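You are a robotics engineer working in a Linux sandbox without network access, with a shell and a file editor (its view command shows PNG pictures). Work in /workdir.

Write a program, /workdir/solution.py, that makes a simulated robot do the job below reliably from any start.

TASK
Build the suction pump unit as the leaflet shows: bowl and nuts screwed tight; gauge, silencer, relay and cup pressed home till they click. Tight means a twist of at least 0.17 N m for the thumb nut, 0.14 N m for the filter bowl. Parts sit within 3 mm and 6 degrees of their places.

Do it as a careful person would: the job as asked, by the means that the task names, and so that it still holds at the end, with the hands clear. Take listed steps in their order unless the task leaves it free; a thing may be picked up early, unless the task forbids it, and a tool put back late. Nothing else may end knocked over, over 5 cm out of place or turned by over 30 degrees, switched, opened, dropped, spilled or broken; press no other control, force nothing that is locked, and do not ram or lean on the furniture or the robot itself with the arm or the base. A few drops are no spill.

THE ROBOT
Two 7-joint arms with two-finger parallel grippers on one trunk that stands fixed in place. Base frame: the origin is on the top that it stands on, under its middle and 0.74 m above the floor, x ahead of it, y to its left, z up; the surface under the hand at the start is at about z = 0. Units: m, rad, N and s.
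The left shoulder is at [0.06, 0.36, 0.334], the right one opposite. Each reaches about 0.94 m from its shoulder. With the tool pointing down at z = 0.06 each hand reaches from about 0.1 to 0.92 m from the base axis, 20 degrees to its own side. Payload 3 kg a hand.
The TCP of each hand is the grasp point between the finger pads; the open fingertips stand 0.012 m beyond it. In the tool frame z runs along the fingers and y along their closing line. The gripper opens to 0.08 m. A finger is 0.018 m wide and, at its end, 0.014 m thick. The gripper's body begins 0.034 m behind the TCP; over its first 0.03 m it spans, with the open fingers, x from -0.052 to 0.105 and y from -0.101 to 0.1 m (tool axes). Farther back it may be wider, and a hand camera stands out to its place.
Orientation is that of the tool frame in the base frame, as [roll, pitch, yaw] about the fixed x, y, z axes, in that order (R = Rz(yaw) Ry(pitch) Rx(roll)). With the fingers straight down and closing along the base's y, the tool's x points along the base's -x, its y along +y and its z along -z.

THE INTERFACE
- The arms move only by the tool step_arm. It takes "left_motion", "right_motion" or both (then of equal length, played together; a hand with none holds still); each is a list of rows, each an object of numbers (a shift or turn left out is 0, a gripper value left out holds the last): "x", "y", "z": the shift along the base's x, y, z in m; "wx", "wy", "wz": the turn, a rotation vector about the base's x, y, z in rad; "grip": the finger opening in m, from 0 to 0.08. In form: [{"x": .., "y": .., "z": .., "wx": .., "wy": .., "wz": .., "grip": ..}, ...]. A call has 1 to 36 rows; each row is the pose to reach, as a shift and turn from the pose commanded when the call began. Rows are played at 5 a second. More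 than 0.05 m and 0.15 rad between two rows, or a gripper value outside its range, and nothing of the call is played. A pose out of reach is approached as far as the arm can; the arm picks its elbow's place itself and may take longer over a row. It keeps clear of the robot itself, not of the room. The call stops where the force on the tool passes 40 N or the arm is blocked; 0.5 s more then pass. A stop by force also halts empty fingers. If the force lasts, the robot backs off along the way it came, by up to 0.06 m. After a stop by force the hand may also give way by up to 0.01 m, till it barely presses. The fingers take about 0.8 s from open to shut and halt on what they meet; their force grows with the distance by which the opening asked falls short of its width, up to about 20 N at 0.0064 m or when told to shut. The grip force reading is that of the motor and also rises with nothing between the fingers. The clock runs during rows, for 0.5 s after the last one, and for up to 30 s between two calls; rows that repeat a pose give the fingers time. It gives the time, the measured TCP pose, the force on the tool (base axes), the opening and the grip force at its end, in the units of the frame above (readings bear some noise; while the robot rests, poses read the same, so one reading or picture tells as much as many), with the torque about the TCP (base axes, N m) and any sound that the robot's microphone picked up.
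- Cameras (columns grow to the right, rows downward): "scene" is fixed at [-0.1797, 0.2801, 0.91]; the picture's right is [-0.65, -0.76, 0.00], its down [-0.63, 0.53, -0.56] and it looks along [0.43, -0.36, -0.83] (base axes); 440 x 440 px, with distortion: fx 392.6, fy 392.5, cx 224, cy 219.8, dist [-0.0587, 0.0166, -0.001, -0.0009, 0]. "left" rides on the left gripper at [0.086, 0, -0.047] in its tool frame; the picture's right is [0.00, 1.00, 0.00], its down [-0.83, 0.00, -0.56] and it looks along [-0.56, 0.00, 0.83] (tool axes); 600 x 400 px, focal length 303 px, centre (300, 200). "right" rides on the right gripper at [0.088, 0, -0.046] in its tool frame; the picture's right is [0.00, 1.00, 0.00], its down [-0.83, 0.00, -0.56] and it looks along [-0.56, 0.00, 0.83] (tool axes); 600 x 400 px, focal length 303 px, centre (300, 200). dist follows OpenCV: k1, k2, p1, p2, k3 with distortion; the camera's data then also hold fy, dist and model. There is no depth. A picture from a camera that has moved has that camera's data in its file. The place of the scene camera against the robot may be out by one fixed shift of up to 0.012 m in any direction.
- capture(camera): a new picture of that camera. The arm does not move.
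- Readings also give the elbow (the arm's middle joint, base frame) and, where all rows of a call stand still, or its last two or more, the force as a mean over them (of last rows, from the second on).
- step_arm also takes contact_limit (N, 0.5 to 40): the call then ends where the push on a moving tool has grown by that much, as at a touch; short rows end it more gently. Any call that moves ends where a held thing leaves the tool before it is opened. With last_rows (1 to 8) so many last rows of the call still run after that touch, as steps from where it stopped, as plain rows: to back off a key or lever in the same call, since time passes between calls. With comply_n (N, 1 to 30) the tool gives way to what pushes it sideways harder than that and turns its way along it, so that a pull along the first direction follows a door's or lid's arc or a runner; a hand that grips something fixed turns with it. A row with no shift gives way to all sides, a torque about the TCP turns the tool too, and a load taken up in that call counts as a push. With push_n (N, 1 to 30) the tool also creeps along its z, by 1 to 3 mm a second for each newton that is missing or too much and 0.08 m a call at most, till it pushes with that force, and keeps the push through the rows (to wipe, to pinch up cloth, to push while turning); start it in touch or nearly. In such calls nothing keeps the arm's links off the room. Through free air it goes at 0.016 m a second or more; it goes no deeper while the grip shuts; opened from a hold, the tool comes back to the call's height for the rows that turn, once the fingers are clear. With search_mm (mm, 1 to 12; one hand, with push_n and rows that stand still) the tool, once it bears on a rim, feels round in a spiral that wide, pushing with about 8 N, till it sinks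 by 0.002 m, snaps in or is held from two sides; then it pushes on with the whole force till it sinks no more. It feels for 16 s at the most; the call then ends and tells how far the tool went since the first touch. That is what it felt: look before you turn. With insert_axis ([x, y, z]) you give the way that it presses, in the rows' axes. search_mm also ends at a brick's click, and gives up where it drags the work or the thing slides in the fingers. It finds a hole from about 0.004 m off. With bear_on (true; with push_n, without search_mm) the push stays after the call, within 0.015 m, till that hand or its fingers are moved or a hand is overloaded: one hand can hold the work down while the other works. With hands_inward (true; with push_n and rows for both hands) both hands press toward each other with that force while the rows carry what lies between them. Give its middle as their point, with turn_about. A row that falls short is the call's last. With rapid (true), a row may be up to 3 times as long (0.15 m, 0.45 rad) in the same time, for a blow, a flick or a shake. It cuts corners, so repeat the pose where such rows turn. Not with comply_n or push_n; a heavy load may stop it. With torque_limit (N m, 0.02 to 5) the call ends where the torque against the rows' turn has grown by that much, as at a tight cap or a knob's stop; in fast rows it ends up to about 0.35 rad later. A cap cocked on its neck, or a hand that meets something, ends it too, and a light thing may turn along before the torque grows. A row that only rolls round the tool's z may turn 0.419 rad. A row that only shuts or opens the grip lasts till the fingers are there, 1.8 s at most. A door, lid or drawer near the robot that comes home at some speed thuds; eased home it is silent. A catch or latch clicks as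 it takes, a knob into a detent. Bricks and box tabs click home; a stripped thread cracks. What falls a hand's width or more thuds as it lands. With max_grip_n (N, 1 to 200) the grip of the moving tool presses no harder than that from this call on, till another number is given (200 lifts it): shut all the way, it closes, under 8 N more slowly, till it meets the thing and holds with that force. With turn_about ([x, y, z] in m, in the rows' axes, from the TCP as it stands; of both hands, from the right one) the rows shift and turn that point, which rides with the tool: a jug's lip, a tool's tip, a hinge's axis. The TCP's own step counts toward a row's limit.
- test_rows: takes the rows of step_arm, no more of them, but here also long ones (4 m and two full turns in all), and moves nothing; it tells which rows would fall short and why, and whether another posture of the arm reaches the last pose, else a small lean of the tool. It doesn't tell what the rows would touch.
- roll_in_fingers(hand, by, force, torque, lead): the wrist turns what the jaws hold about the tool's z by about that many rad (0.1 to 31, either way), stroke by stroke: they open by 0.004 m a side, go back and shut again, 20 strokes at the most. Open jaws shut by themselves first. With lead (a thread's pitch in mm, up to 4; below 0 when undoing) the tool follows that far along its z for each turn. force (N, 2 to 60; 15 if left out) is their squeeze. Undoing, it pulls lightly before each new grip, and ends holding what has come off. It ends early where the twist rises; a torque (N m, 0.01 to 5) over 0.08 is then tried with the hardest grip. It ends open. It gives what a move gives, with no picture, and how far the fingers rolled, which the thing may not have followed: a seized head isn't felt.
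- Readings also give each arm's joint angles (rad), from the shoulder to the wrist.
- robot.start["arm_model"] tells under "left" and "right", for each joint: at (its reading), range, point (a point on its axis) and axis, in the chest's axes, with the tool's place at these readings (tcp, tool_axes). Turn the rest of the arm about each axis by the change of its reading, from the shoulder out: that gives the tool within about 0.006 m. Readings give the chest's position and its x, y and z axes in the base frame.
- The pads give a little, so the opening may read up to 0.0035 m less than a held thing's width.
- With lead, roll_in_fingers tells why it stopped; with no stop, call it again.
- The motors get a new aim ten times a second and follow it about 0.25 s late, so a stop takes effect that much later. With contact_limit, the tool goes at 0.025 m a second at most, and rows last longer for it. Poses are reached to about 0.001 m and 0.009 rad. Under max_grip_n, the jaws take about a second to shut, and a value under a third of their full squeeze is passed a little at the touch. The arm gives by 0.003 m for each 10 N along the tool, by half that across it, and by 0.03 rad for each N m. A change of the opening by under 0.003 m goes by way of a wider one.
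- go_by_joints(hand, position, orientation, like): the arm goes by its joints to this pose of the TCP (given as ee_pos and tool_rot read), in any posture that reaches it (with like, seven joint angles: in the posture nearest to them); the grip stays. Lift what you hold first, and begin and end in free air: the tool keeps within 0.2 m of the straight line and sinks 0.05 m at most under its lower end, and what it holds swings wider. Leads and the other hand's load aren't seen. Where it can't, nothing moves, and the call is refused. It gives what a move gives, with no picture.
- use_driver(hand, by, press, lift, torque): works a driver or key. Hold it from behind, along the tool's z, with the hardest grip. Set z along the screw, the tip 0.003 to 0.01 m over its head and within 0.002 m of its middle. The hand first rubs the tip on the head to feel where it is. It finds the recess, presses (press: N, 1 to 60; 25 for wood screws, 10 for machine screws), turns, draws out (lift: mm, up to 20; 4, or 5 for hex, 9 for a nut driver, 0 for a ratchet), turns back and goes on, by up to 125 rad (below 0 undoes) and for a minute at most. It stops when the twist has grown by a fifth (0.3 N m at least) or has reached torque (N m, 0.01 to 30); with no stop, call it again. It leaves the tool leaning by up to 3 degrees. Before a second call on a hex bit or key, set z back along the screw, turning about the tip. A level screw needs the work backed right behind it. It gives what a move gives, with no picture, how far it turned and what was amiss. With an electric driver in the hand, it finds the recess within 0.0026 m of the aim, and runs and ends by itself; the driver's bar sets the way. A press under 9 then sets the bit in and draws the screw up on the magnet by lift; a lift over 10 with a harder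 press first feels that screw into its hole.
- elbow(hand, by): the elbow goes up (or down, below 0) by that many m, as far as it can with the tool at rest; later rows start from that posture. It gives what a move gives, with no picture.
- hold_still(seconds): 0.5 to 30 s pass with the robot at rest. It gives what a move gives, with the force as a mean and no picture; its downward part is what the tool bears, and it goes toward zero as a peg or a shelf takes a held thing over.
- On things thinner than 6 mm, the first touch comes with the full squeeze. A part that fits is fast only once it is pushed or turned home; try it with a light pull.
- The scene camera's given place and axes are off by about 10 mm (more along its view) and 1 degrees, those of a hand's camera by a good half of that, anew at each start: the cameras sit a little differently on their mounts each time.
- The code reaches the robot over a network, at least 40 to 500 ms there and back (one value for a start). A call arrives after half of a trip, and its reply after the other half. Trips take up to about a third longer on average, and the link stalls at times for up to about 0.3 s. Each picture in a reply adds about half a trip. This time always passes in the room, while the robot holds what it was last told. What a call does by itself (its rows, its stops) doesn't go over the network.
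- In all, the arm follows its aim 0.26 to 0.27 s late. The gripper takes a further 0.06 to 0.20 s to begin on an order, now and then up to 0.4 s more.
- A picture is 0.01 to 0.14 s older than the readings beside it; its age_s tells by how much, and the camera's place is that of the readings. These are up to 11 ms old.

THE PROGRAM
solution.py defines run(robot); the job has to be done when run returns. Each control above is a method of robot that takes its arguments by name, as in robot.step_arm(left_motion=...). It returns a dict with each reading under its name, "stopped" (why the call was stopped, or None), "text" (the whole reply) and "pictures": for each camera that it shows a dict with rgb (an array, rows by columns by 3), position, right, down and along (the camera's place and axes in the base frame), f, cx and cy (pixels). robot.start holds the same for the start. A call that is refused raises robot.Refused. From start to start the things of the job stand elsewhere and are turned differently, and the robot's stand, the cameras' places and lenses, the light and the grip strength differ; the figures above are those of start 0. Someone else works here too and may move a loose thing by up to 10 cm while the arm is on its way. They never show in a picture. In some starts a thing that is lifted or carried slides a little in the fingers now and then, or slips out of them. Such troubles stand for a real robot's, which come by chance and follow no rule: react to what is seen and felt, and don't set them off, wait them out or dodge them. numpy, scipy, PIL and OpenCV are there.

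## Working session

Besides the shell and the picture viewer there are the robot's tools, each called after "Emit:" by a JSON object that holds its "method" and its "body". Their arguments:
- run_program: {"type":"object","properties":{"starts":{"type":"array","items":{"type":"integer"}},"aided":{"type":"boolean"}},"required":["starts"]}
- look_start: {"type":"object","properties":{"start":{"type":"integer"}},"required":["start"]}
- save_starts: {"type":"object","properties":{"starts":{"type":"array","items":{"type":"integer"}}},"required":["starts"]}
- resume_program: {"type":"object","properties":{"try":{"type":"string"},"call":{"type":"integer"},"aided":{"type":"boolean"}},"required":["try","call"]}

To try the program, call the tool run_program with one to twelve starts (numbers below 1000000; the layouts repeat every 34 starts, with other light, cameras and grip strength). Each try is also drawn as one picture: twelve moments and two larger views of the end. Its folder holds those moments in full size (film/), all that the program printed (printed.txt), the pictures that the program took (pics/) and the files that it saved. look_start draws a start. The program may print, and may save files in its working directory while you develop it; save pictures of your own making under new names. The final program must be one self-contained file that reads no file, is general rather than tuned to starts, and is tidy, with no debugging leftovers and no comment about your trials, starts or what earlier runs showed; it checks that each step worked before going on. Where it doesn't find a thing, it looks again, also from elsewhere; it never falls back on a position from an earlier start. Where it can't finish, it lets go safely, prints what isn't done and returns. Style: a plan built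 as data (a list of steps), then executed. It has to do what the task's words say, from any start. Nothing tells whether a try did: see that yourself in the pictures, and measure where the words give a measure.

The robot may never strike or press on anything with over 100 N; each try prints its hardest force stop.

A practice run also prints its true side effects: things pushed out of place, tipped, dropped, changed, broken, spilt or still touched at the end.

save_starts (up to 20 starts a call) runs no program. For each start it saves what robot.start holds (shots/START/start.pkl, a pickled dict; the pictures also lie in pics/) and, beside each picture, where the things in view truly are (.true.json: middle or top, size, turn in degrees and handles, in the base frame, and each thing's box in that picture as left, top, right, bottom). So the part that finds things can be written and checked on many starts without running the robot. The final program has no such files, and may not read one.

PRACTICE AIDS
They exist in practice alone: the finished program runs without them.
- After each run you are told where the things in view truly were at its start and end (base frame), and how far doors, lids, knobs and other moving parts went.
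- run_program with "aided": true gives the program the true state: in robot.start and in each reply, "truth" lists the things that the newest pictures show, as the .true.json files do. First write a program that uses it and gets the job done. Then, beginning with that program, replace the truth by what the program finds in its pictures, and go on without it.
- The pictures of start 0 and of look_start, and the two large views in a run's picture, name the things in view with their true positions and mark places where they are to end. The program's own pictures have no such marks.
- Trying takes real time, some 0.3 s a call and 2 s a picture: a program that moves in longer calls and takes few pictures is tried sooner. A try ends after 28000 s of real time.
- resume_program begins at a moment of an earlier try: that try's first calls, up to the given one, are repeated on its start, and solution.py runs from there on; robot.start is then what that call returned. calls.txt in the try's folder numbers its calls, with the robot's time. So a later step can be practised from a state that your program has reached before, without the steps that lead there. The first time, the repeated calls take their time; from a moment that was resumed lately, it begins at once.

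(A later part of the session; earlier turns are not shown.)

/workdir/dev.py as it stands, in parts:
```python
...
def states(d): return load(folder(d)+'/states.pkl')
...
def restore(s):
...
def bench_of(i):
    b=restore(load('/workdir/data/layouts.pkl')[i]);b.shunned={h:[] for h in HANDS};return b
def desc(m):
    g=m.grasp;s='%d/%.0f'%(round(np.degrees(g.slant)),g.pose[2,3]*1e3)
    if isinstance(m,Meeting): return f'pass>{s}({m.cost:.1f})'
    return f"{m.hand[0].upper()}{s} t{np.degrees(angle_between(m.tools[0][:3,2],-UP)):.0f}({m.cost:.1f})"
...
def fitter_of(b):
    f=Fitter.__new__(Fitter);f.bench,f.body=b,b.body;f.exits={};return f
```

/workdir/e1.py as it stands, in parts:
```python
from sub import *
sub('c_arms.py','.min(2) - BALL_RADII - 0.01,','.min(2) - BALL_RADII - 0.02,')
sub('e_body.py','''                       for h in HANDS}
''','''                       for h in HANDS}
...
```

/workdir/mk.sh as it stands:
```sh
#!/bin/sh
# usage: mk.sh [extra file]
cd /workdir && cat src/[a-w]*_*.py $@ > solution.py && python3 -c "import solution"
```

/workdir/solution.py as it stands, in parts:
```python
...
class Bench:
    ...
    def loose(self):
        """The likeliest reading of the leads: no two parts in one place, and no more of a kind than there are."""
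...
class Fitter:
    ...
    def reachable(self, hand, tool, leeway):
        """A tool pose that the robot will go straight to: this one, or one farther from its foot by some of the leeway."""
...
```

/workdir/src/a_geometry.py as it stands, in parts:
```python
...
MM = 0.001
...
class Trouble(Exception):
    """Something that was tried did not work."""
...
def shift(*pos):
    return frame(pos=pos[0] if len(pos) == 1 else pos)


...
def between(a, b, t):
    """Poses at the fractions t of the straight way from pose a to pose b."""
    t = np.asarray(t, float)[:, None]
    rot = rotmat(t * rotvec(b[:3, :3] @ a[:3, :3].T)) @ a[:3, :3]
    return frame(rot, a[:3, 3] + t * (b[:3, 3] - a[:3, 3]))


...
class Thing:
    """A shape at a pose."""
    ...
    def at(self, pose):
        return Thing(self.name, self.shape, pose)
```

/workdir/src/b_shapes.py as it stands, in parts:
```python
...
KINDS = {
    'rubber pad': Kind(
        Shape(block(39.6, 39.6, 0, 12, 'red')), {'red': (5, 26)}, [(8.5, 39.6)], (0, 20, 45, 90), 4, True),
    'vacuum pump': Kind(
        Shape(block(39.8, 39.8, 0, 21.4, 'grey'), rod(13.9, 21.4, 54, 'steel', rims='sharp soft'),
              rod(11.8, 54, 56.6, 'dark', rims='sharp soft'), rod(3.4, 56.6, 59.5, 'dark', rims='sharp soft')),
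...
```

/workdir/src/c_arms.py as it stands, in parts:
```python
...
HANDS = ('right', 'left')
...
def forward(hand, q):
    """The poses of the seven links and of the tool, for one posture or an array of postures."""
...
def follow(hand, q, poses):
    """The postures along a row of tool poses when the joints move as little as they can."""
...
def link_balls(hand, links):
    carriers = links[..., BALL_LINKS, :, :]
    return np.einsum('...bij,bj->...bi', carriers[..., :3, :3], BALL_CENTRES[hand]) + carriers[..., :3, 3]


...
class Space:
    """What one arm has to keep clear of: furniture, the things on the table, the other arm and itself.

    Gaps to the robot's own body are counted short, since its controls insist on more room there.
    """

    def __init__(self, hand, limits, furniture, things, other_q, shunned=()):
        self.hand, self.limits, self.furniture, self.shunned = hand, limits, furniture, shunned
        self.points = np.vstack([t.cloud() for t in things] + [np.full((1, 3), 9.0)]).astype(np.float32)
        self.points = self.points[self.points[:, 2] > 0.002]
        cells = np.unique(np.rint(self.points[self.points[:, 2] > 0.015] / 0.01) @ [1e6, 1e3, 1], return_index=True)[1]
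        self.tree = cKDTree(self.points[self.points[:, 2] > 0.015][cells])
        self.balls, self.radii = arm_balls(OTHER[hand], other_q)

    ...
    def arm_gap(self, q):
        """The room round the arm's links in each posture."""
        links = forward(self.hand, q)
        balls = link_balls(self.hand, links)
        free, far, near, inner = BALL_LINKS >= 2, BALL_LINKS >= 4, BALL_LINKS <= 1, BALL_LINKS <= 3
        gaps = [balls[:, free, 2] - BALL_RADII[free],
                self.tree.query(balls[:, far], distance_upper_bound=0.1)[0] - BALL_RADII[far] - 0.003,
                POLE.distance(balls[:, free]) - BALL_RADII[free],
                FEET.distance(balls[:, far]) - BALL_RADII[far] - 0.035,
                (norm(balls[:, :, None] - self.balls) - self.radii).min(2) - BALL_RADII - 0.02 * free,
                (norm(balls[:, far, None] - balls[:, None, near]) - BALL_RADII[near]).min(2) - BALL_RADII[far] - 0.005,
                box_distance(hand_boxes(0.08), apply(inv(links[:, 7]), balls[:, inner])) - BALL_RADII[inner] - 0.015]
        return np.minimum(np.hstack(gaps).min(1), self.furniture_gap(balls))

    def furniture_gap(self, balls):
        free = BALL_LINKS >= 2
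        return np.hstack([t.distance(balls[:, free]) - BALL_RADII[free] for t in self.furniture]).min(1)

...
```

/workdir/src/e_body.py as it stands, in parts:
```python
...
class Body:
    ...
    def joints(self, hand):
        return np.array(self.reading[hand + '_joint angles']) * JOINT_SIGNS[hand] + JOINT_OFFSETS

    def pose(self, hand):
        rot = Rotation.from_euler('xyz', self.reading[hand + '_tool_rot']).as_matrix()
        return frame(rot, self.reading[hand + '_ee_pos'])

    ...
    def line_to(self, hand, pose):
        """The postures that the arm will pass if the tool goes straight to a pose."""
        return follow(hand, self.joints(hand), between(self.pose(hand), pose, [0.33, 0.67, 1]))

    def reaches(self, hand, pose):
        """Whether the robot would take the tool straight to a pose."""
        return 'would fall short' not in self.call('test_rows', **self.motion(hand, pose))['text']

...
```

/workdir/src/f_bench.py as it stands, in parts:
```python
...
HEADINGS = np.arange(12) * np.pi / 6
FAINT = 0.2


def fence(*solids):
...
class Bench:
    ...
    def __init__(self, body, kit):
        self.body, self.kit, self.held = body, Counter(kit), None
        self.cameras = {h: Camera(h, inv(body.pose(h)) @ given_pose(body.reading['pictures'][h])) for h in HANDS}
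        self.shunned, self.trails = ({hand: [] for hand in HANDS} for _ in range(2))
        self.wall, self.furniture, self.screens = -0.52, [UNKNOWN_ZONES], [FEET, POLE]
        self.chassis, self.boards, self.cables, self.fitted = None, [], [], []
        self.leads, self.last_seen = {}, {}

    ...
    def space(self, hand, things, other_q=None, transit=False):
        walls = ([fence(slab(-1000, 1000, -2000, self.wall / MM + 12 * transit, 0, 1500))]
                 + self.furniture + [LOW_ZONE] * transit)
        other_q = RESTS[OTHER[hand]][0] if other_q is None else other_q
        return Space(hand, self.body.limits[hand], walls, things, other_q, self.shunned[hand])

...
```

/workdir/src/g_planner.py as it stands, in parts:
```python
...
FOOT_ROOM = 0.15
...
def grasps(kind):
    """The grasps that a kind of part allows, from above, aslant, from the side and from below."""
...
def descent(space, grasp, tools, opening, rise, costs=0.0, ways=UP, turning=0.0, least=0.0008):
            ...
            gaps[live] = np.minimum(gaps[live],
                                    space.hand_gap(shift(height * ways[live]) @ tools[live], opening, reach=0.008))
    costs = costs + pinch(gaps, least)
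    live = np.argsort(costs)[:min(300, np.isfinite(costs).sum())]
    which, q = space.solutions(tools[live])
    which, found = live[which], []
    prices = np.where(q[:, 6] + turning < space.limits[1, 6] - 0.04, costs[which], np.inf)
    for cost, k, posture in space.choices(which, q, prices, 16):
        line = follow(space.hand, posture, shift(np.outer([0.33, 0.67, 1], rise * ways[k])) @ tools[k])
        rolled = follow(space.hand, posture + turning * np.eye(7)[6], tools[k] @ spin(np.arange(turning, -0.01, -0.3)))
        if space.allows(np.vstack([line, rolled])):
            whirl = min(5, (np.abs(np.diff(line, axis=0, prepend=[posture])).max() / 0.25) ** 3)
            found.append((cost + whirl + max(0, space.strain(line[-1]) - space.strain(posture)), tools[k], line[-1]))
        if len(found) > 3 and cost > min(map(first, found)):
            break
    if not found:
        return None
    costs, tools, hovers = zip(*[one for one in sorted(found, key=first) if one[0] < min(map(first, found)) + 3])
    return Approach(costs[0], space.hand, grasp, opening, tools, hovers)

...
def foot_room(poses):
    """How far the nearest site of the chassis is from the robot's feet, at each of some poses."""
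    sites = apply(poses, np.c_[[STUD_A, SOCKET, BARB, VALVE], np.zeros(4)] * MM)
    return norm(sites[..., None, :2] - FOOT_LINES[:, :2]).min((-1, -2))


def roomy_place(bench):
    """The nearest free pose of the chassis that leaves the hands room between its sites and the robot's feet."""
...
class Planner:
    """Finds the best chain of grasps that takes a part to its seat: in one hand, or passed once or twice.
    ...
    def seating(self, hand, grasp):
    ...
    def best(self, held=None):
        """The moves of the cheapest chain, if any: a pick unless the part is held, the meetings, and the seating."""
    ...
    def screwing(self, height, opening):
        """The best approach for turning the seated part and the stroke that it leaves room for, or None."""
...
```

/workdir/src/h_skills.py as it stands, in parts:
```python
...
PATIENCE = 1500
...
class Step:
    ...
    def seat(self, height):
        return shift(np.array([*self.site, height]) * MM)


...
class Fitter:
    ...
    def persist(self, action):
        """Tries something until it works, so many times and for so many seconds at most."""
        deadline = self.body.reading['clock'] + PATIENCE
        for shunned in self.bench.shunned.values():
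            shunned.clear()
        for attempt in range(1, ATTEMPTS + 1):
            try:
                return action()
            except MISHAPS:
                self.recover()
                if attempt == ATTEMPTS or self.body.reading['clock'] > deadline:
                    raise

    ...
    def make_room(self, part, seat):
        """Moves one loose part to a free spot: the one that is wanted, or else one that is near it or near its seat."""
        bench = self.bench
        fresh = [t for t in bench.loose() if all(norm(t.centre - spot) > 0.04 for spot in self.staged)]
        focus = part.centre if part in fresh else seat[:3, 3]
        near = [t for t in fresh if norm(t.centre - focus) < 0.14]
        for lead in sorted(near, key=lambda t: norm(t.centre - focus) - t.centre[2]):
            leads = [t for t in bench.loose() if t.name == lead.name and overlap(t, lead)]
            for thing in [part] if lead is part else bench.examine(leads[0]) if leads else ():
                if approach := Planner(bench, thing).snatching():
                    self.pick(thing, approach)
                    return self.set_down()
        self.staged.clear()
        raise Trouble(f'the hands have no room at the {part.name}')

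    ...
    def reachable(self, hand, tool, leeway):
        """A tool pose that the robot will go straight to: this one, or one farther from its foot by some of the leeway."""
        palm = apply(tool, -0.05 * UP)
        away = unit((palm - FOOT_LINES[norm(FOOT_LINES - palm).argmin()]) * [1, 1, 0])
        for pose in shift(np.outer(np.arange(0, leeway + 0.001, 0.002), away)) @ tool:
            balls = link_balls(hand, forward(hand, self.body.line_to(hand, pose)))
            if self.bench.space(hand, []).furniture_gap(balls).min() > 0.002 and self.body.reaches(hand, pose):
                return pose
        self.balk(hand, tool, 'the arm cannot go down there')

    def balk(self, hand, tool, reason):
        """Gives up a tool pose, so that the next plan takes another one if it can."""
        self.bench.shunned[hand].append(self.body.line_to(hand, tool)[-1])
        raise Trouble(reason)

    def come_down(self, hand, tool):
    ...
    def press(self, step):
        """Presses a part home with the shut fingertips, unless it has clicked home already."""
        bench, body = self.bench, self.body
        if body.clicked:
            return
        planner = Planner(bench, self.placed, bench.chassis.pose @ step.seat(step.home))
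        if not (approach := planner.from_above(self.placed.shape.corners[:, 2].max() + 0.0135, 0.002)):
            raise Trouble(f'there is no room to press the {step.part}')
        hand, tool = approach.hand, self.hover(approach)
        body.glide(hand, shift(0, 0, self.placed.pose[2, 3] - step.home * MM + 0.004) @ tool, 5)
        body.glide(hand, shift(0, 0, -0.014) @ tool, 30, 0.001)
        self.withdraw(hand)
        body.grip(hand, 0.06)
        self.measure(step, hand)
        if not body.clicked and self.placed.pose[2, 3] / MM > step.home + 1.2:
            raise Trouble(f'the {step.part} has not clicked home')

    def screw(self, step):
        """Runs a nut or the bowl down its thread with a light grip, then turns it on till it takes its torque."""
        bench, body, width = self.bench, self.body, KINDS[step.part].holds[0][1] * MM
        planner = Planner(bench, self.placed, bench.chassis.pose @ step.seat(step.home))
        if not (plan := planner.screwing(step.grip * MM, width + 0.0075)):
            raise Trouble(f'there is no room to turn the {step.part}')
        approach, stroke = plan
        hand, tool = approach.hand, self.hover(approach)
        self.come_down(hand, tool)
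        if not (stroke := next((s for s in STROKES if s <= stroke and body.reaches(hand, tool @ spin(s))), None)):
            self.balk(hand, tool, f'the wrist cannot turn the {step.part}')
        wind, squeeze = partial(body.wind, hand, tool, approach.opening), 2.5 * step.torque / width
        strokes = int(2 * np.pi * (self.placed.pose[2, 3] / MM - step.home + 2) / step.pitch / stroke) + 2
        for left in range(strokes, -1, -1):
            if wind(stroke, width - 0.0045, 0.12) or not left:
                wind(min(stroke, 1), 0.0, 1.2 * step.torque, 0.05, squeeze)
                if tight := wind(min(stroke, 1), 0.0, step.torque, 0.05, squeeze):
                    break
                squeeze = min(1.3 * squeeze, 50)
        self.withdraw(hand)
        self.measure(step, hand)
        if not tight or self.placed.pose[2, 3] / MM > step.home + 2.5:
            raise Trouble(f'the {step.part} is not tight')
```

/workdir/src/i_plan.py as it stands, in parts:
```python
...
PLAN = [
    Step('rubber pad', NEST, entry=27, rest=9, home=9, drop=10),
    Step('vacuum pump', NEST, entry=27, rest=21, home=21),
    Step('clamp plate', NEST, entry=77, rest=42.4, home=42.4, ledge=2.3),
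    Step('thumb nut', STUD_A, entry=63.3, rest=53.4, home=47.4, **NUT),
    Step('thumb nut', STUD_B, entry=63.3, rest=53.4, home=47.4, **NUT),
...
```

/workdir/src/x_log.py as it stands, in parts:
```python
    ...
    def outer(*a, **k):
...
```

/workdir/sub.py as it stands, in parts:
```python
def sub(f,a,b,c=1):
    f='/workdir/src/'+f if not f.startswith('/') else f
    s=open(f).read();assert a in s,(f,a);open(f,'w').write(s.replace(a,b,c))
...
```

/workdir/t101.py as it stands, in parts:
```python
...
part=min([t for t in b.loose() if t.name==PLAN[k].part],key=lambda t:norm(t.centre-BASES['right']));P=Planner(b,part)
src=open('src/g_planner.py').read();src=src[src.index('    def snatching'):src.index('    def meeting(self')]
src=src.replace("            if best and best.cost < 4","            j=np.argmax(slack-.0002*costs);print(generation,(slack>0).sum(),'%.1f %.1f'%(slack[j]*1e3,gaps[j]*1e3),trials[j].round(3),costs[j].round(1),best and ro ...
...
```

```bash
cd /workdir && cat > e2.py <<'E'
from sub import *
sub('e_body.py','between(self.pose(hand), pose, [0.33, 0.67, 1]))','between(self.pose(hand), pose, np.linspace(0, 1, 16)[1:]))')
sub('h_skills.py','''            if self.bench.space(hand, []).furniture_gap(balls).min() > 0.002 and self.body.reaches(hand, pose):''',
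'''            if not any(self.bench.space(hand, []).furniture_gap(balls) < 0.002) and self.body.reaches(hand, pose):''')
sub('h_skills.py','''        self.bench.shunned[hand].append(self.body.line_to(hand, tool)[-1])
        raise Trouble(reason)
''','''        posture = self.body.line_to(hand, tool)[-1]
        self.bench.shunned[hand].append(posture if np.isfinite(posture).all() else self.body.joints(hand))
        raise Trouble(reason)

    def cramped(self, reason):
        """Gives up for want of room, and lets the next plan bring the arms nearer to each other."""
        self.bench.berth = max(0, self.bench.berth - BERTH / 2)
        raise Trouble(reason)
''')
sub('h_skills.py',"raise Trouble(f'the hands have no room at the {part.name}')","self.cramped(f'the hands have no room at the {part.name}')")
sub('h_skills.py',"raise Trouble(f'there is no room to press the {step.part}')","self.cramped(f'there is no room to press the {step.part}')")
sub('h_skills.py',"raise Trouble(f'there is no room to turn the {step.part}')","self.cramped(f'there is no room to turn the {step.part}')")
sub('h_skills.py',"        deadline = self.body.reading['clock'] + PATIENCE\n","        deadline, self.bench.berth = self.body.reading['clock'] + PATIENCE, BERTH\n")
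sub('f_bench.py',"FAINT = 0.2\n","FAINT = 0.2\nBERTH = 0.02\n")
sub('f_bench.py',"self.body, self.kit, self.held = body, Counter(kit), None","self.body, self.kit, self.held, self.berth = body, Counter(kit), None, BERTH")
sub('f_bench.py',"things, other_q, self.shunned[hand])","things, other_q, self.berth, self.shunned[hand])")
sub('c_arms.py',"things, other_q, shunned=()):\n        self.hand, self.limits, self.furniture, self.shunned = hand, limits, furniture, shunned",
 "things, other_q, berth, shunned):\n        self.hand, self.limits, self.furniture, self.berth, self.shunned = hand, limits, furniture, berth, shunned")
sub('c_arms.py',"BALL_RADII - 0.02 * free","BALL_RADII - self.berth * free")
sub('c_arms.py',"since its controls insist on more room there.\n","since its controls insist on more room there;\n    those to the other arm are counted short by the berth.\n")
E
python3 e2.py; grep -n "Space(" src/[a-w]*_*.py; cat > t136.py <<'E'
from dev import *
from multiprocessing import Pool
def down(b,a):
    q=a.hovers[0];line=follow(a.hand,q,between(forward(a.hand,q)[7],a.tools[0],np.linspace(0,1,16)[1:]))
    g=b.space(a.hand,[]).furniture_gap(link_balls(a.hand,forward(a.hand,line)))
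    return 'N' if np.isnan(g).any() else 'W' if g.min()<0.002 else ''
def one(i):
    b=bench_of(i);b.leads={};out=[]
    if foot_room(b.chassis.pose)<FOOT_ROOM: b.chassis=b.chassis.at(roomy_place(b));out.append('tow')
    for k,st in enumerate(PLAN):
        kind=KINDS[st.part];part=Thing(st.part,kind.shape,st.seat(st.home))
        for b.berth in (0.02,0.01,0):
            P=Planner(b,part.at(shift(.3,.1,0)),b.chassis.pose@st.seat(st.rest),st.drop*MM)
            a=next((a for g in sorted(grasps(kind),key=lambda g:(g.cost//0.1,g.slant)) if g.slant<0.85 for h in HANDS[::-1] if (a:=P.seating(h,g))),None)
            if a: break
        if not a or b.berth<0.02 or down(b,a): out.append(f'seat{k}:{b.berth} {a and desc(a)+down(b,a)}')
        b.fitted.append(part)
        if st.finish=='screw':
            for b.berth in (0.02,0.01,0):
                if r:=Planner(b,part,b.chassis.pose@st.seat(st.home)).screwing(st.grip*MM,kind.holds[0][1]*MM+0.0075): break
            if not r or b.berth<0.02 or r[1]<1.1 or down(b,r[0]): out.append(f'screw{k}:{b.berth} {r and (desc(r[0])+down(b,r[0]),r[1])}')
    if out: print(i,*out,flush=True)
with Pool(2) as p: p.map(one,range(34),1)
print('done')
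E
time timeout 150 python3 t136.py
```

```text
src/f_bench.py:68:        return Space(hand, self.body.limits[hand], walls, things, other_q, self.berth, self.shunned[hand])
5 screw7:0.02 ('L0/15 t0(2.4)', 1.05)
7 screw7:0.01 ('L0/15 t0(2.2)', 1.65)
8 screw7:0.02 ('L0/15 t0(2.6)', 1.05)
12 screw7:0.01 ('L0/15 t0(2.3)', 1.05)
19 screw7:0.02 ('L0/15 t0(2.7)', 0.5)
22 screw7:0.01 ('L0/15 t0(2.1)', 1.05)
26 tow screw7:0.02 ('L0/15 t0(1.9)', 1.05)
done
real	0m32.028s
user	0m56.667s
sys	0m0.103s
```

```bash
cd /workdir && cat > e3.py <<'E'
from sub import *
sub('g_planner.py','''        line = follow(space.hand, posture, shift(np.outer([0.33, 0.67, 1], rise * ways[k])) @ tools[k])
''','''        up_and_down = follow(space.hand, posture, shift(np.outer([1, 2, 3, 2, 1, 0], rise / 3 * ways[k])) @ tools[k])
        line = up_and_down[:3]
''')
sub('g_planner.py',"whirl = min(5, (np.abs(np.diff(line, axis=0","whirl = np.fmin(5, (np.abs(np.diff(up_and_down, axis=0")
E
python3 e3.py; cat > t137.py <<'E'
from dev import *
S=states('042_start1035')
for s in [s for s in S if s['tag'].startswith('best')][:2]:
    b=restore(s);st=PLAN[0];part=[t for t in b.loose() if t.name==st.part][0];t=time.time()
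    m=Planner(b,part,b.chassis.pose@st.seat(st.rest),st.drop*MM).best();print(s['n'],m and [desc(x) for x in m],m and m[0].hovers[0],time.time()-t)
s=[s for s in S if s['tag']=='balk'][0];b=restore(s);f=fitter_of(b);b.body.reaches=lambda *a:True
print(f.reachable('right',shift(0,0,-0.097)@b.body.pose('right'),0)[:3,3])
E
timeout 60 python3 t137.py; ./mk.sh && awk 'length>125' solution.py; (timeout 45 ./dry.sh fake.py 3 2>&1 | tail -3); mkdir -p src_old9 && cp src/[a-w]*_*.py src_old9/; ./mk.sh; cp solution.py keep/solution_v9.py; ./mk.sh src/x_log.py; python3 -c "import solution"
```

```text
69 None None 1.394289255142212
94 ['R15/15 t15(3.9)', 'R15/15 t15(2.9)'] [-1.097 -0.003  0.543 -2.865 -2.423  3.545  0.77 ] 1.1544928550720215
[ 0.28  -0.371  0.023]
```

```bash
cd /workdir && cat dry.sh; tail -n 3 dry.out | cut -c1-200; ls -la dry.out; tail -n 12 solution.py | head -3
```

```text
#!/bin/sh
# dry.sh script [layouts] : runs on two cores
s=$1; shift; L=${@:-$(seq 0 33)}
echo $L | tr ' ' '\n' | xargs -P2 -n1 python3 $s > o1.txt 2>&1; sort -s -n -k1,1 o1.txt
0 cpu66 sim1816 calls589 routes167/6(5s) room0 room9
14 cpu91 sim1800 calls588 routes153/0(3s) room11 room12
-rw-r--r-- 1 agent agent 109 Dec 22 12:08 dry.out


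def run(robot):
```

```bash
cd /workdir && pkill -f fake.py; cat o1.txt | tail -5 | cut -c1-200; (timeout 110 python3 fake.py 12 > o2.txt 2>&1 &); timeout 110 python3 fake.py 16 2>&1 | tail -4 | cut -c1-200; sleep 3; tail -4 o2.txt | cut -c1-200
```

```text
16 cpu66 sim1675 calls543 routes148/0(3s) room6
```

Emit:
{"method": "run_program", "body": {"starts": [1044,1045,1046,1047,1048,1049,1050,1051,1052,1053,1066,1069], "aided": false}}

```text
start 1044: the program ran to its end; ended at 1818 s after 813 calls; force stops 0; side effects: none; picture: runs/043_start1044/film.png
truly, at the start (base frame, m): pump chassis middle [0.336, -0.172, 0.041], turned -88.0 degrees; rubber pad middle [0.464, 0.182, 0.014], turned 73.0 degrees; vacuum pump middle [0.077, -0.074, 0.03], turned 57.0 degrees; clamp plate middle [0.43, 0.08, 0.023], turned -90.0 degrees; filter element middle [0.199, -0.402, 0.009], turned -78.0 degrees; valve coil middle [0.468, -0.123, 0.015], turned 138.0 degrees; thumb nut middle [0.291, 0.014, 0.015], turned -1.0 degrees; thumb nut middle [0.101, 0.135, 0.007], turned 73.0 degrees; thumb nut middle [0.299, 0.225, 0.007], turned 21.0 degrees; filter bowl middle [0.281, -0.419, 0.032], turned -107.0 degrees; vacuum gauge middle [0.345, -0.505, 0.021], turned -86.0 degrees; bronze silencer middle [0.159, -0.411, 0.022], turned -140.0 degrees; relay middle [0.204, -0.227, 0.016], turned -121.0 degrees; suction cup middle [0.154, -0.488, 0.014], turned -165.0 degrees; small parts board middle [0.335, -0.395, 0.014], turned -90.0 degrees; leaflet middle [0.642, -0.228, 0.154], turned -86.0 degrees
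truly, at the end (base frame, m): pump chassis middle [0.336, -0.17, 0.041], turned -88.0 degrees; rubber pad middle [0.376, -0.12, 0.015], turned 92.0 degrees; vacuum pump middle [0.377, -0.119, 0.051], turned -178.0 degrees; clamp plate middle [0.376, -0.12, 0.045], turned -88.0 degrees; filter element middle [0.295, -0.196, 0.048], turned -140.0 degrees; valve coil middle [0.296, -0.264, 0.052], turned -99.0 degrees; thumb nut middle [0.378, -0.169, 0.054], turned 33.0 degrees; thumb nut middle [0.375, -0.069, 0.054], turned -39.0 degrees; thumb nut middle [0.296, -0.264, 0.073], turned 119.0 degrees; filter bowl middle [0.294, -0.197, 0.049], turned -39.0 degrees; vacuum gauge middle [0.292, -0.127, 0.038], turned -92.0 degrees; bronze silencer middle [0.379, -0.221, 0.037], turned 62.0 degrees; relay middle [0.38, -0.266, 0.035], turned 92.0 degrees; suction cup middle [0.291, -0.074, 0.047], turned -124.0 degrees
The pump unit is built.

start 1045: the program ran to its end; ended at 1844 s after 825 calls; force stops 0; side effects: none; picture: runs/043_start1045/film.png
truly, at the start (base frame, m): pump chassis middle [0.322, -0.482, 0.041], turned -88.0 degrees; rubber pad middle [0.09, -0.145, 0.006], turned -7.0 degrees; vacuum pump middle [0.324, -0.148, 0.038], turned 98.0 degrees; clamp plate middle [0.426, -0.234, 0.023], turned -91.0 degrees; filter element middle [0.433, -0.455, 0.015], turned 50.0 degrees; valve coil middle [0.321, -0.684, 0.023], turned 29.0 degrees; thumb nut middle [0.466, -0.105, 0.007], turned -162.0 degrees; thumb nut middle [0.246, -0.277, 0.015], turned 93.0 degrees; thumb nut middle [0.075, -0.231, 0.007], turned 63.0 degrees; filter bowl middle [0.182, -0.832, 0.024], turned -2.0 degrees; vacuum gauge middle [0.191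, -0.431, 0.021], turned -151.0 degrees; bronze silencer middle [0.4, -0.768, 0.016], turned 93.0 degrees; relay middle [0.452, -0.395, 0.016], turned -41.0 degrees; suction cup middle [0.09, -0.652, 0.014], turned 105.0 degrees; red plug middle [0.41, -0.026, 0.008], turned -90.0 degrees; red plug middle [0.41, 0.046, 0.008], turned -90.0 degrees
truly, at the end (base frame, m): pump chassis middle [0.324, -0.479, 0.041], turned -88.0 degrees; rubber pad middle [0.363, -0.428, 0.015], turned 2.0 degrees; vacuum pump middle [0.364, -0.428, 0.051], turned 92.0 degrees; clamp plate middle [0.364, -0.427, 0.045], turned -88.0 degrees; filter element middle [0.282, -0.505, 0.048], turned -17.0 degrees; valve coil middle [0.285, -0.572, 0.052], turned 52.0 degrees; thumb nut middle [0.285, -0.572, 0.073], turned -116.0 degrees; thumb nut middle [0.366, -0.478, 0.054], turned 120.0 degrees; thumb nut middle [0.363, -0.378, 0.054], turned 96.0 degrees; filter bowl middle [0.283, -0.505, 0.049], turned -132.0 degrees; vacuum gauge middle [0.28, -0.435, 0.038], turned -116.0 degrees; bronze silencer middle [0.367, -0.53, 0.037], turned -40.0 degrees; relay middle [0.369, -0.575, 0.035], turned 2.0 degrees; suction cup middle [0.279, -0.382, 0.047], turned 134.0 degrees
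The pump unit is built.

start 1046: the program ran to its end; ended at 1818 s after 792 calls; force stops 0; side effects: none; picture: runs/043_start1046/film.png
truly, at the start (base frame, m): pump chassis middle [0.262, -0.337, 0.041], turned 166.0 degrees; rubber pad middle [0.14, -0.076, 0.006], turned 51.0 degrees; vacuum pump middle [0.356, -0.165, 0.038], turned -102.0 degrees; clamp plate middle [0.43, -0.12, 0.023], turned -90.0 degrees; filter element middle [0.058, -0.493, 0.015], turned -4.0 degrees; valve coil middle [0.47, -0.432, 0.015], turned 76.0 degrees; thumb nut middle [0.084, -0.121, 0.007], turned -5.0 degrees; thumb nut middle [0.459, -0.021, 0.015], turned -109.0 degrees; thumb nut middle [0.251, -0.066, 0.015], turned -132.0 degrees; filter bowl middle [0.253, -0.548, 0.032], turned 123.0 degrees; vacuum gauge middle [0.173, -0.657, 0.021], turned -9.0 degrees; bronze silencer middle [0.458, -0.559, 0.022], turned 60.0 degrees; relay middle [0.461, -0.312, 0.016], turned -71.0 degrees; suction cup middle [0.392, -0.744, 0.014], turned -162.0 degrees; leaflet middle [0.626, -0.335, 0.154], turned -91.0 degrees; red plug middle [0.41, 0.074, 0.008], turned -90.0 degrees
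truly, at the end (base frame, m): pump chassis middle [0.32, -0.345, 0.041], turned -178.0 degrees; vacuum pump middle [0.372, -0.385, 0.051], turned -89.0 degrees; clamp plate middle [0.371, -0.385, 0.045], turned 2.0 degrees; filter element middle [0.295, -0.304, 0.048], turned 96.0 degrees; valve coil middle [0.227, -0.306, 0.052], turned 40.0 degrees; thumb nut middle [0.422, -0.384, 0.054], turned 51.0 degrees; thumb nut middle [0.322, -0.387, 0.054], turned -178.0 degrees; thumb nut middle [0.227, -0.306, 0.073], turned -114.0 degrees; filter bowl middle [0.294, -0.304, 0.049], turned 156.0 degrees; vacuum gauge middle [0.364, -0.302, 0.038], turned 57.0 degrees; bronze silencer middle [0.27, -0.389, 0.037], turned 154.0 degrees; relay middle [0.225, -0.39, 0.035], turned 2.0 degrees; suction cup middle [0.417, -0.3, 0.047], turned 92.0 degrees
The pump unit is built.

start 1047: the program ran to its end; ended at 1763 s after 708 calls; force stops 1, the hardest at 40 N; side effects: none; picture: runs/043_start1047/film.png
truly, at the start (base frame, m): pump chassis middle [0.303, -0.167, 0.041], turned -95.0 degrees; vacuum pump middle [0.349, 0.13, 0.038], turned -67.0 degrees; clamp plate middle [0.43, 0.08, 0.023], turned -90.0 degrees; filter element middle [0.448, -0.411, 0.023], turned 173.0 degrees; valve coil middle [0.448, -0.335, 0.023], turned 79.0 degrees; thumb nut middle [0.417, 0.217, 0.007], turned 58.0 degrees; thumb nut middle [0.1, -0.197, 0.007], turned -130.0 degrees; thumb nut middle [0.402, 0.17, 0.015], turned -98.0 degrees; filter bowl middle [0.11, -0.13, 0.024], turned 174.0 degrees; vacuum gauge middle [0.316, -0.34, 0.029], turned 47.0 degrees; bronze silencer middle [0.214, -0.347, 0.022], turned -28.0 degrees; relay middle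 [0.129, -0.017, 0.016], turned -84.0 degrees; suction cup middle [0.323, -0.52, 0.014], turned -68.0 degrees; leaflet middle [0.635, -0.173, 0.154], turned -87.0 degrees; red plug middle [0.41, 0.274, 0.008], turned -90.0 degrees; red plug middle [0.41, 0.346, 0.008], turned -90.0 degrees
truly, at the end (base frame, m): pump chassis middle [0.304, -0.166, 0.041], turned -95.0 degrees; rubber pad middle [0.351, -0.12, 0.015], turned 175.0 degrees; vacuum pump middle [0.35, -0.12, 0.051], turned -6.0 degrees; clamp plate middle [0.35, -0.12, 0.045], turned -96.0 degrees; filter element middle [0.261, -0.187, 0.048], turned -142.0 degrees; valve coil middle [0.254, -0.253, 0.052], turned 75.0 degrees; thumb nut middle [0.254, -0.253, 0.073], turned 148.0 degrees; thumb nut middle [0.346, -0.17, 0.054], turned -139.0 degrees; thumb nut middle [0.356, -0.07, 0.054], turned 150.0 degrees; filter bowl middle [0.26, -0.187, 0.049], turned -114.0 degrees; vacuum gauge middle [0.267, -0.117, 0.038], turned 85.0 degrees; bronze silencer middle [0.341, -0.221, 0.037], turned -31.0 degrees; relay middle [0.337, -0.266, 0.035], turned -6.0 degrees; suction cup middle [0.272, -0.064, 0.047], turned -105.0 degrees
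The pump unit is built.

start 1048: the program ran to its end; ended at 1530 s after 703 calls; force stops 0; side effects: none; picture: runs/043_start1048/film.png
truly, at the start (base frame, m): pump chassis middle [0.307, -0.259, 0.041], turned -90.0 degrees; rubber pad middle [0.258, -0.063, 0.014], turned -70.0 degrees; vacuum pump middle [0.416, 0.112, 0.03], turned -100.0 degrees; clamp plate middle [0.43, -0.02, 0.023], turned -90.0 degrees; filter element middle [0.461, -0.351, 0.015], turned 1.0 degrees; valve coil middle [0.165, -0.295, 0.015], turned 45.0 degrees; thumb nut middle [0.112, -0.042, 0.007], turned 111.0 degrees; thumb nut middle [0.307, 0.135, 0.007], turned -176.0 degrees; thumb nut middle [0.064, -0.194, 0.007], turned -31.0 degrees; filter bowl middle [0.22, -0.571, 0.032], turned -105.0 degrees; vacuum gauge middle [0.42, -0.623, 0.021], turned -78.0 degrees; relay middle [0.279, 0.101, 0.013], turned -166.0 degrees; suction cup middle [0.419, -0.298, 0.014], turned 146.0 degrees; leaflet middle [0.635, -0.389, 0.154], turned -93.0 degrees; small parts board middle [0.229, -0.536, 0.014], turned -83.0 degrees; large parts board middle [0.345, -0.02, 0.01], turned -90.0 degrees
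truly, at the end (base frame, m): pump chassis middle [0.307, -0.256, 0.041], turned -91.0 degrees; filter element middle [0.266, -0.281, 0.048], turned -12.0 degrees; valve coil middle [0.264, -0.347, 0.052], turned 61.0 degrees; thumb nut middle [0.264, -0.348, 0.073], turned -165.0 degrees; filter bowl middle [0.265, -0.281, 0.049], turned -65.0 degrees; bronze silencer middle [0.349, -0.309, 0.037], turned 45.0 degrees; relay middle [0.348, -0.354, 0.035], turned -91.0 degrees
The pump unit is built.

start 1049: the program ran to its end; ended at 1685 s after 750 calls; force stops 0; side effects: none; picture: runs/043_start1049/film.png
truly, at the start (base frame, m): pump chassis middle [0.325, -0.161, 0.041], turned -85.0 degrees; rubber pad middle [0.162, -0.102, 0.006], turned 6.0 degrees; vacuum pump middle [0.207, 0.137, 0.038], turned 107.0 degrees; clamp plate middle [0.401, 0.105, 0.023], turned -90.0 degrees; filter element middle [0.431, -0.321, 0.023], turned -149.0 degrees; valve coil middle [0.258, -0.515, 0.015], turned 27.0 degrees; thumb nut middle [0.14, 0.253, 0.007], turned 73.0 degrees; thumb nut middle [0.163, -0.206, 0.007], turned -151.0 degrees; thumb nut middle [0.459, -0.231, 0.007], turned -119.0 degrees; filter bowl middle [0.365, -0.405, 0.032], turned 85.0 degrees; vacuum gauge middle [0.165, -0.283, 0.021], turned 110.0 degrees; bronze silencer middle [0.287, -0.398, 0.016], turned -94.0 degrees; relay middle [0.46, 0.181, 0.02], turned 113.0 degrees; suction cup middle [0.52, -0.517, 0.014], turned -40.0 degrees; leaflet middle [0.627, -0.089, 0.154], turned -90.0 degrees; small parts board middle [0.381, -0.385, 0.014], turned -91.0 degrees
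truly, at the end (base frame, m): pump chassis middle [0.324, -0.157, 0.041], turned -86.0 degrees; vacuum pump middle [0.363, -0.104, 0.051], turned 94.0 degrees; clamp plate middle [0.362, -0.104, 0.045], turned -85.0 degrees; filter element middle [0.284, -0.184, 0.048], turned -144.0 degrees; valve coil middle [0.29, -0.251, 0.052], turned -160.0 degrees; thumb nut middle [0.29, -0.252, 0.073], turned 97.0 degrees; thumb nut middle [0.358, -0.054, 0.054], turned -99.0 degrees; thumb nut middle [0.366, -0.153, 0.054], turned 143.0 degrees; filter bowl middle [0.284, -0.185, 0.049], turned -9.0 degrees; vacuum gauge middle [0.279, -0.115, 0.038], turned -131.0 degrees; bronze silencer middle [0.37, -0.205, 0.037], turned 77.0 degrees; relay middle [0.374, -0.25, 0.035], turned 94.0 degrees; suction cup middle [0.274, -0.063, 0.047], turned 96.0 degrees
The pump unit is built.

start 1050: the program ran to its end; ended at 1499 s after 683 calls; force stops 0; side effects: none; picture: runs/043_start1050/film.png
truly, at the start (base frame, m): pump chassis middle [0.252, -0.169, 0.041], turned -150.0 degrees; rubber pad middle [0.418, 0.198, 0.012], turned 57.0 degrees; vacuum pump middle [0.454, -0.184, 0.03], turned -111.0 degrees; clamp plate middle [0.434, 0.086, 0.023], turned -88.0 degrees; filter element middle [0.494, -0.282, 0.015], turned 82.0 degrees; valve coil middle [0.219, -0.512, 0.015], turned 115.0 degrees; thumb nut middle [0.435, -0.003, 0.015], turned -178.0 degrees; thumb nut middle [0.205, 0.006, 0.007], turned 170.0 degrees; thumb nut middle [0.138, 0.081, 0.007], turned -142.0 degrees; filter bowl middle [0.408, -0.499, 0.017], turned 172.0 degrees; vacuum gauge middle [0.235, -0.352, 0.021], turned -6.0 degrees; bronze silencer middle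 [0.287, -0.505, 0.022], turned -177.0 degrees; relay middle [0.49, 0.162, 0.019], turned 15.0 degrees; suction cup middle [0.366, -0.552, 0.014], turned -77.0 degrees; leaflet middle [0.65, -0.196, 0.154], turned -89.0 degrees; small parts board middle [0.356, -0.387, 0.014], turned -91.0 degrees
truly, at the end (base frame, m): pump chassis middle [0.251, -0.168, 0.041], turned -151.0 degrees; rubber pad middle [0.316, -0.18, 0.015], turned -151.0 degrees; vacuum pump middle [0.316, -0.18, 0.051], turned 119.0 degrees; clamp plate middle [0.315, -0.179, 0.045], turned -151.0 degrees; filter element middle [0.209, -0.143, 0.048], turned 17.0 degrees; valve coil middle [0.15, -0.176, 0.052], turned 178.0 degrees; thumb nut middle [0.272, -0.204, 0.054], turned 124.0 degrees; thumb nut middle [0.15, -0.175, 0.073], turned 60.0 degrees; thumb nut middle [0.359, -0.156, 0.054], turned 135.0 degrees; filter bowl middle [0.209, -0.143, 0.049], turned -159.0 degrees; vacuum gauge middle [0.27, -0.109, 0.038], turned 58.0 degrees; bronze silencer middle [0.226, -0.23, 0.037], turned 148.0 degrees; relay middle [0.187, -0.251, 0.035], turned -151.0 degrees; suction cup middle [0.317, -0.083, 0.047], turned -119.0 degrees
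The pump unit is built.

start 1051: the program ran to its end; ended at 1414 s after 658 calls; force stops 0; side effects: none; picture: runs/043_start1051/film.png
truly, at the start (base frame, m): pump chassis middle [0.31, -0.17, 0.041], turned -90.0 degrees; rubber pad middle [0.331, 0.071, 0.014], turned 50.0 degrees; vacuum pump middle [0.197, 0.094, 0.034], turned -33.0 degrees; clamp plate middle [0.43, 0.08, 0.023], turned -90.0 degrees; filter element middle [0.191, -0.27, 0.015], turned 25.0 degrees; valve coil middle [0.458, -0.072, 0.015], turned 97.0 degrees; thumb nut middle [0.45, 0.187, 0.01], turned 59.0 degrees; thumb nut middle [0.252, 0.241, 0.007], turned -87.0 degrees; thumb nut middle [0.17, -0.072, 0.007], turned 59.0 degrees; filter bowl middle [0.132, -0.144, 0.024], turned -158.0 degrees; vacuum gauge middle [0.186, -0.343, 0.014], turned 141.0 degrees; bronze silencer middle [0.354, -0.497, 0.022], turned -90.0 degrees; relay middle [0.174, 0.033, 0.016], turned -100.0 degrees; suction cup middle [0.314, -0.529, 0.014], turned 100.0 degrees; leaflet middle [0.63, -0.082, 0.154], turned -92.0 degrees; red plug middle [0.41, 0.274, 0.008], turned -90.0 degrees
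truly, at the end (base frame, m): pump chassis middle [0.308, -0.17, 0.041], turned -90.0 degrees; rubber pad middle [0.35, -0.12, 0.015], turned 89.0 degrees; vacuum pump middle [0.35, -0.121, 0.051], turned -90.0 degrees; clamp plate middle [0.35, -0.121, 0.045], turned -90.0 degrees; filter element middle [0.266, -0.194, 0.048], turned 102.0 degrees; valve coil middle [0.265, -0.262, 0.052], turned 26.0 degrees; thumb nut middle [0.266, -0.261, 0.073], turned 153.0 degrees; thumb nut middle [0.351, -0.07, 0.054], turned -169.0 degrees; thumb nut middle [0.35, -0.17, 0.054], turned 1.0 degrees; filter bowl middle [0.266, -0.194, 0.049], turned -89.0 degrees; vacuum gauge middle [0.267, -0.124, 0.038], turned 2.0 degrees; bronze silencer middle [0.35, -0.222, 0.037], turned -88.0 degrees; relay middle [0.35, -0.267, 0.035], turned -91.0 degrees; suction cup middle [0.267, -0.071, 0.047], turned 70.0 degrees
The pump unit is built.

start 1052: the program ran to its end; ended at 1498 s after 694 calls; force stops 0; side effects: none; picture: runs/043_start1052/film.png
truly, at the start (base frame, m): pump chassis middle [0.31, -0.17, 0.041], turned -90.0 degrees; rubber pad middle [0.33, 0.078, 0.014], turned 17.0 degrees; vacuum pump middle [0.136, -0.215, 0.03], turned 100.0 degrees; clamp plate middle [0.434, 0.091, 0.023], turned -88.0 degrees; filter element middle [0.351, -0.528, 0.015], turned -112.0 degrees; valve coil middle [0.176, -0.278, 0.015], turned -93.0 degrees; thumb nut middle [0.189, 0.207, 0.007], turned -165.0 degrees; thumb nut middle [0.244, -0.013, 0.015], turned 146.0 degrees; thumb nut middle [0.106, 0.047, 0.007], turned 117.0 degrees; filter bowl middle [0.123, -0.134, 0.024], turned 42.0 degrees; vacuum gauge middle [0.381, -0.438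, 0.029], turned -106.0 degrees; bronze silencer middle [0.452, -0.216, 0.022], turned -114.0 degrees; relay middle [0.426, -0.022, 0.021], turned -38.0 degrees; suction cup middle [0.394, -0.547, 0.014], turned 171.0 degrees; red plug middle [0.41, 0.274, 0.008], turned -90.0 degrees; small parts board middle [0.368, -0.391, 0.014], turned -91.0 degrees
truly, at the end (base frame, m): pump chassis middle [0.31, -0.168, 0.041], turned -90.0 degrees; rubber pad middle [0.352, -0.119, 0.015], turned 0.0 degrees; vacuum pump middle [0.352, -0.118, 0.051], turned 179.0 degrees; clamp plate middle [0.352, -0.119, 0.045], turned -90.0 degrees; filter element middle [0.268, -0.192, 0.048], turned -153.0 degrees; valve coil middle [0.267, -0.259, 0.052], turned 165.0 degrees; thumb nut middle [0.267, -0.259, 0.073], turned 138.0 degrees; thumb nut middle [0.352, -0.068, 0.054], turned 52.0 degrees; thumb nut middle [0.352, -0.168, 0.054], turned 75.0 degrees; filter bowl middle [0.268, -0.192, 0.049], turned 98.0 degrees; vacuum gauge middle [0.268, -0.122, 0.038], turned -36.0 degrees; bronze silencer middle [0.351, -0.22, 0.037], turned -103.0 degrees; relay middle [0.351, -0.265, 0.035], turned -90.0 degrees; suction cup middle [0.268, -0.069, 0.047], turned 95.0 degrees
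The pump unit is built.

start 1053: the program ran to its end; ended at 1657 s after 685 calls; force stops 1, the hardest at 40 N; side effects: none; picture: runs/043_start1053/film.png
truly, at the start (base frame, m): pump chassis middle [0.341, -0.177, 0.041], turned -94.0 degrees; rubber pad middle [0.114, -0.057, 0.006], turned 119.0 degrees; vacuum pump middle [0.16, 0.043, 0.03], turned -96.0 degrees; clamp plate middle [0.43, 0.08, 0.023], turned -90.0 degrees; filter element middle [0.395, -0.522, 0.015], turned 132.0 degrees; valve coil middle [0.178, -0.1, 0.015], turned 92.0 degrees; thumb nut middle [0.354, 0.161, 0.015], turned -25.0 degrees; thumb nut middle [0.223, 0.142, 0.015], turned -116.0 degrees; thumb nut middle [0.414, 0.212, 0.007], turned 17.0 degrees; filter bowl middle [0.105, -0.226, 0.024], turned 73.0 degrees; vacuum gauge middle [0.461, -0.451, 0.021], turned -78.0 degrees; bronze silencer middle [0.388, -0.402, 0.016], turned -58.0 degrees; relay middle [0.203, -0.225, 0.016], turned 160.0 degrees; suction cup middle [0.148, -0.164, 0.014], turned -14.0 degrees; small parts board middle [0.335, -0.395, 0.014], turned -90.0 degrees; large parts board middle [0.345, 0.08, 0.01], turned -90.0 degrees
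truly, at the end (base frame, m): pump chassis middle [0.34, -0.174, 0.041], turned -95.0 degrees; rubber pad middle [0.386, -0.127, 0.015], turned 86.0 degrees; vacuum pump middle [0.386, -0.127, 0.051], turned 175.0 degrees; clamp plate middle [0.387, -0.126, 0.045], turned -94.0 degrees; filter element middle [0.297, -0.195, 0.048], turned 117.0 degrees; valve coil middle [0.291, -0.262, 0.052], turned 75.0 degrees; thumb nut middle [0.382, -0.177, 0.054], turned -82.0 degrees; thumb nut middle [0.39, -0.077, 0.054], turned -139.0 degrees; thumb nut middle [0.291, -0.262, 0.073], turned -92.0 degrees; filter bowl middle [0.296, -0.195, 0.049], turned 97.0 degrees; vacuum gauge middle [0.302, -0.125, 0.038], turned -19.0 degrees; bronze silencer middle [0.378, -0.229, 0.037], turned -172.0 degrees; relay middle [0.374, -0.274, 0.035], turned 175.0 degrees; suction cup middle [0.306, -0.072, 0.047], turned 21.0 degrees
The pump unit is built.

start 1066: the program ran to its end; ended at 1609 s after 716 calls; force stops 0; side effects: none; picture: runs/043_start1066/film.png
truly, at the start (base frame, m): pump chassis middle [0.263, -0.229, 0.041], turned -91.0 degrees; rubber pad middle [0.284, 0.133, 0.014], turned -148.0 degrees; vacuum pump middle [0.167, 0.192, 0.03], turned 6.0 degrees; clamp plate middle [0.38, 0.03, 0.023], turned -90.0 degrees; filter element middle [0.191, -0.457, 0.023], turned 57.0 degrees; valve coil middle [0.429, -0.51, 0.015], turned 138.0 degrees; thumb nut middle [0.004, -0.093, 0.007], turned 4.0 degrees; thumb nut middle [0.186, 0.04, 0.015], turned -144.0 degrees; thumb nut middle [0.379, -0.158, 0.007], turned -116.0 degrees; filter bowl middle [0.109, -0.111, 0.024], turned 88.0 degrees; vacuum gauge middle [0.332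, -0.403, 0.029], turned 149.0 degrees; bronze silencer middle [0.407, -0.407, 0.022], turned 127.0 degrees; relay middle [0.373, 0.174, 0.016], turned 36.0 degrees; suction cup middle [0.309, -0.568, 0.014], turned 37.0 degrees; small parts board middle [0.285, -0.445, 0.014], turned -90.0 degrees; leaflet middle [0.605, -0.236, 0.154], turned -91.0 degrees
truly, at the end (base frame, m): pump chassis middle [0.263, -0.228, 0.041], turned -92.0 degrees; rubber pad middle [0.307, -0.18, 0.015], turned 177.0 degrees; vacuum pump middle [0.306, -0.179, 0.051], turned -2.0 degrees; clamp plate middle [0.306, -0.18, 0.045], turned -92.0 degrees; filter element middle [0.219, -0.251, 0.048], turned 134.0 degrees; valve coil middle [0.217, -0.318, 0.052], turned 29.0 degrees; thumb nut middle [0.217, -0.318, 0.073], turned 95.0 degrees; thumb nut middle [0.304, -0.229, 0.054], turned 155.0 degrees; thumb nut middle [0.308, -0.129, 0.054], turned -44.0 degrees; filter bowl middle [0.22, -0.251, 0.049], turned 60.0 degrees; vacuum gauge middle [0.222, -0.181, 0.038], turned 122.0 degrees; bronze silencer middle [0.303, -0.281, 0.037], turned 44.0 degrees; relay middle [0.301, -0.326, 0.035], turned 178.0 degrees; suction cup middle [0.224, -0.129, 0.047], turned 35.0 degrees
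The pump unit is built.

start 1069: the program ran to its end; ended at 1684 s after 742 calls; force stops 0; side effects: none; picture: runs/043_start1069/film.png
truly, at the start (base frame, m): pump chassis middle [0.31, -0.57, 0.041], turned -90.0 degrees; rubber pad middle [0.228, -0.293, 0.014], turned -25.0 degrees; vacuum pump middle [0.367, -0.328, 0.038], turned 38.0 degrees; clamp plate middle [0.43, -0.32, 0.023], turned -90.0 degrees; filter element middle [0.159, -0.921, 0.015], turned 10.0 degrees; valve coil middle [0.157, -0.791, 0.015], turned 52.0 degrees; thumb nut middle [0.435, -0.17, 0.007], turned 35.0 degrees; thumb nut middle [0.408, -0.416, 0.015], turned -131.0 degrees; thumb nut middle [0.296, -0.262, 0.015], turned 165.0 degrees; filter bowl middle [0.177, -0.596, 0.024], turned 156.0 degrees; vacuum gauge middle [0.182, -0.508, 0.021], turned 158.0 degrees; bronze silencer middle [0.407, -0.697, 0.022], turned 0.0 degrees; relay middle [0.457, -0.592, 0.016], turned 146.0 degrees; suction cup middle [0.42, -0.906, 0.014], turned -59.0 degrees; red plug middle [0.41, -0.054, 0.008], turned -90.0 degrees; red plug middle [0.41, -0.126, 0.008], turned -90.0 degrees
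truly, at the end (base frame, m): pump chassis middle [0.31, -0.568, 0.041], turned -90.0 degrees; rubber pad middle [0.353, -0.518, 0.015], turned 0.0 degrees; vacuum pump middle [0.352, -0.518, 0.051], turned 0.0 degrees; clamp plate middle [0.352, -0.519, 0.045], turned -91.0 degrees; filter element middle [0.268, -0.594, 0.048], turned -138.0 degrees; valve coil middle [0.268, -0.66, 0.052], turned 74.0 degrees; thumb nut middle [0.268, -0.66, 0.073], turned 113.0 degrees; thumb nut middle [0.352, -0.468, 0.054], turned 170.0 degrees; thumb nut middle [0.352, -0.568, 0.054], turned 78.0 degrees; filter bowl middle [0.268, -0.593, 0.049], turned 164.0 degrees; vacuum gauge middle [0.268, -0.523, 0.038], turned -174.0 degrees; bronze silencer middle [0.352, -0.62, 0.037], turned -54.0 degrees; relay middle [0.352, -0.665, 0.035], turned -180.0 degrees; suction cup middle [0.268, -0.47, 0.047], turned -77.0 degrees
The pump unit is built.
```

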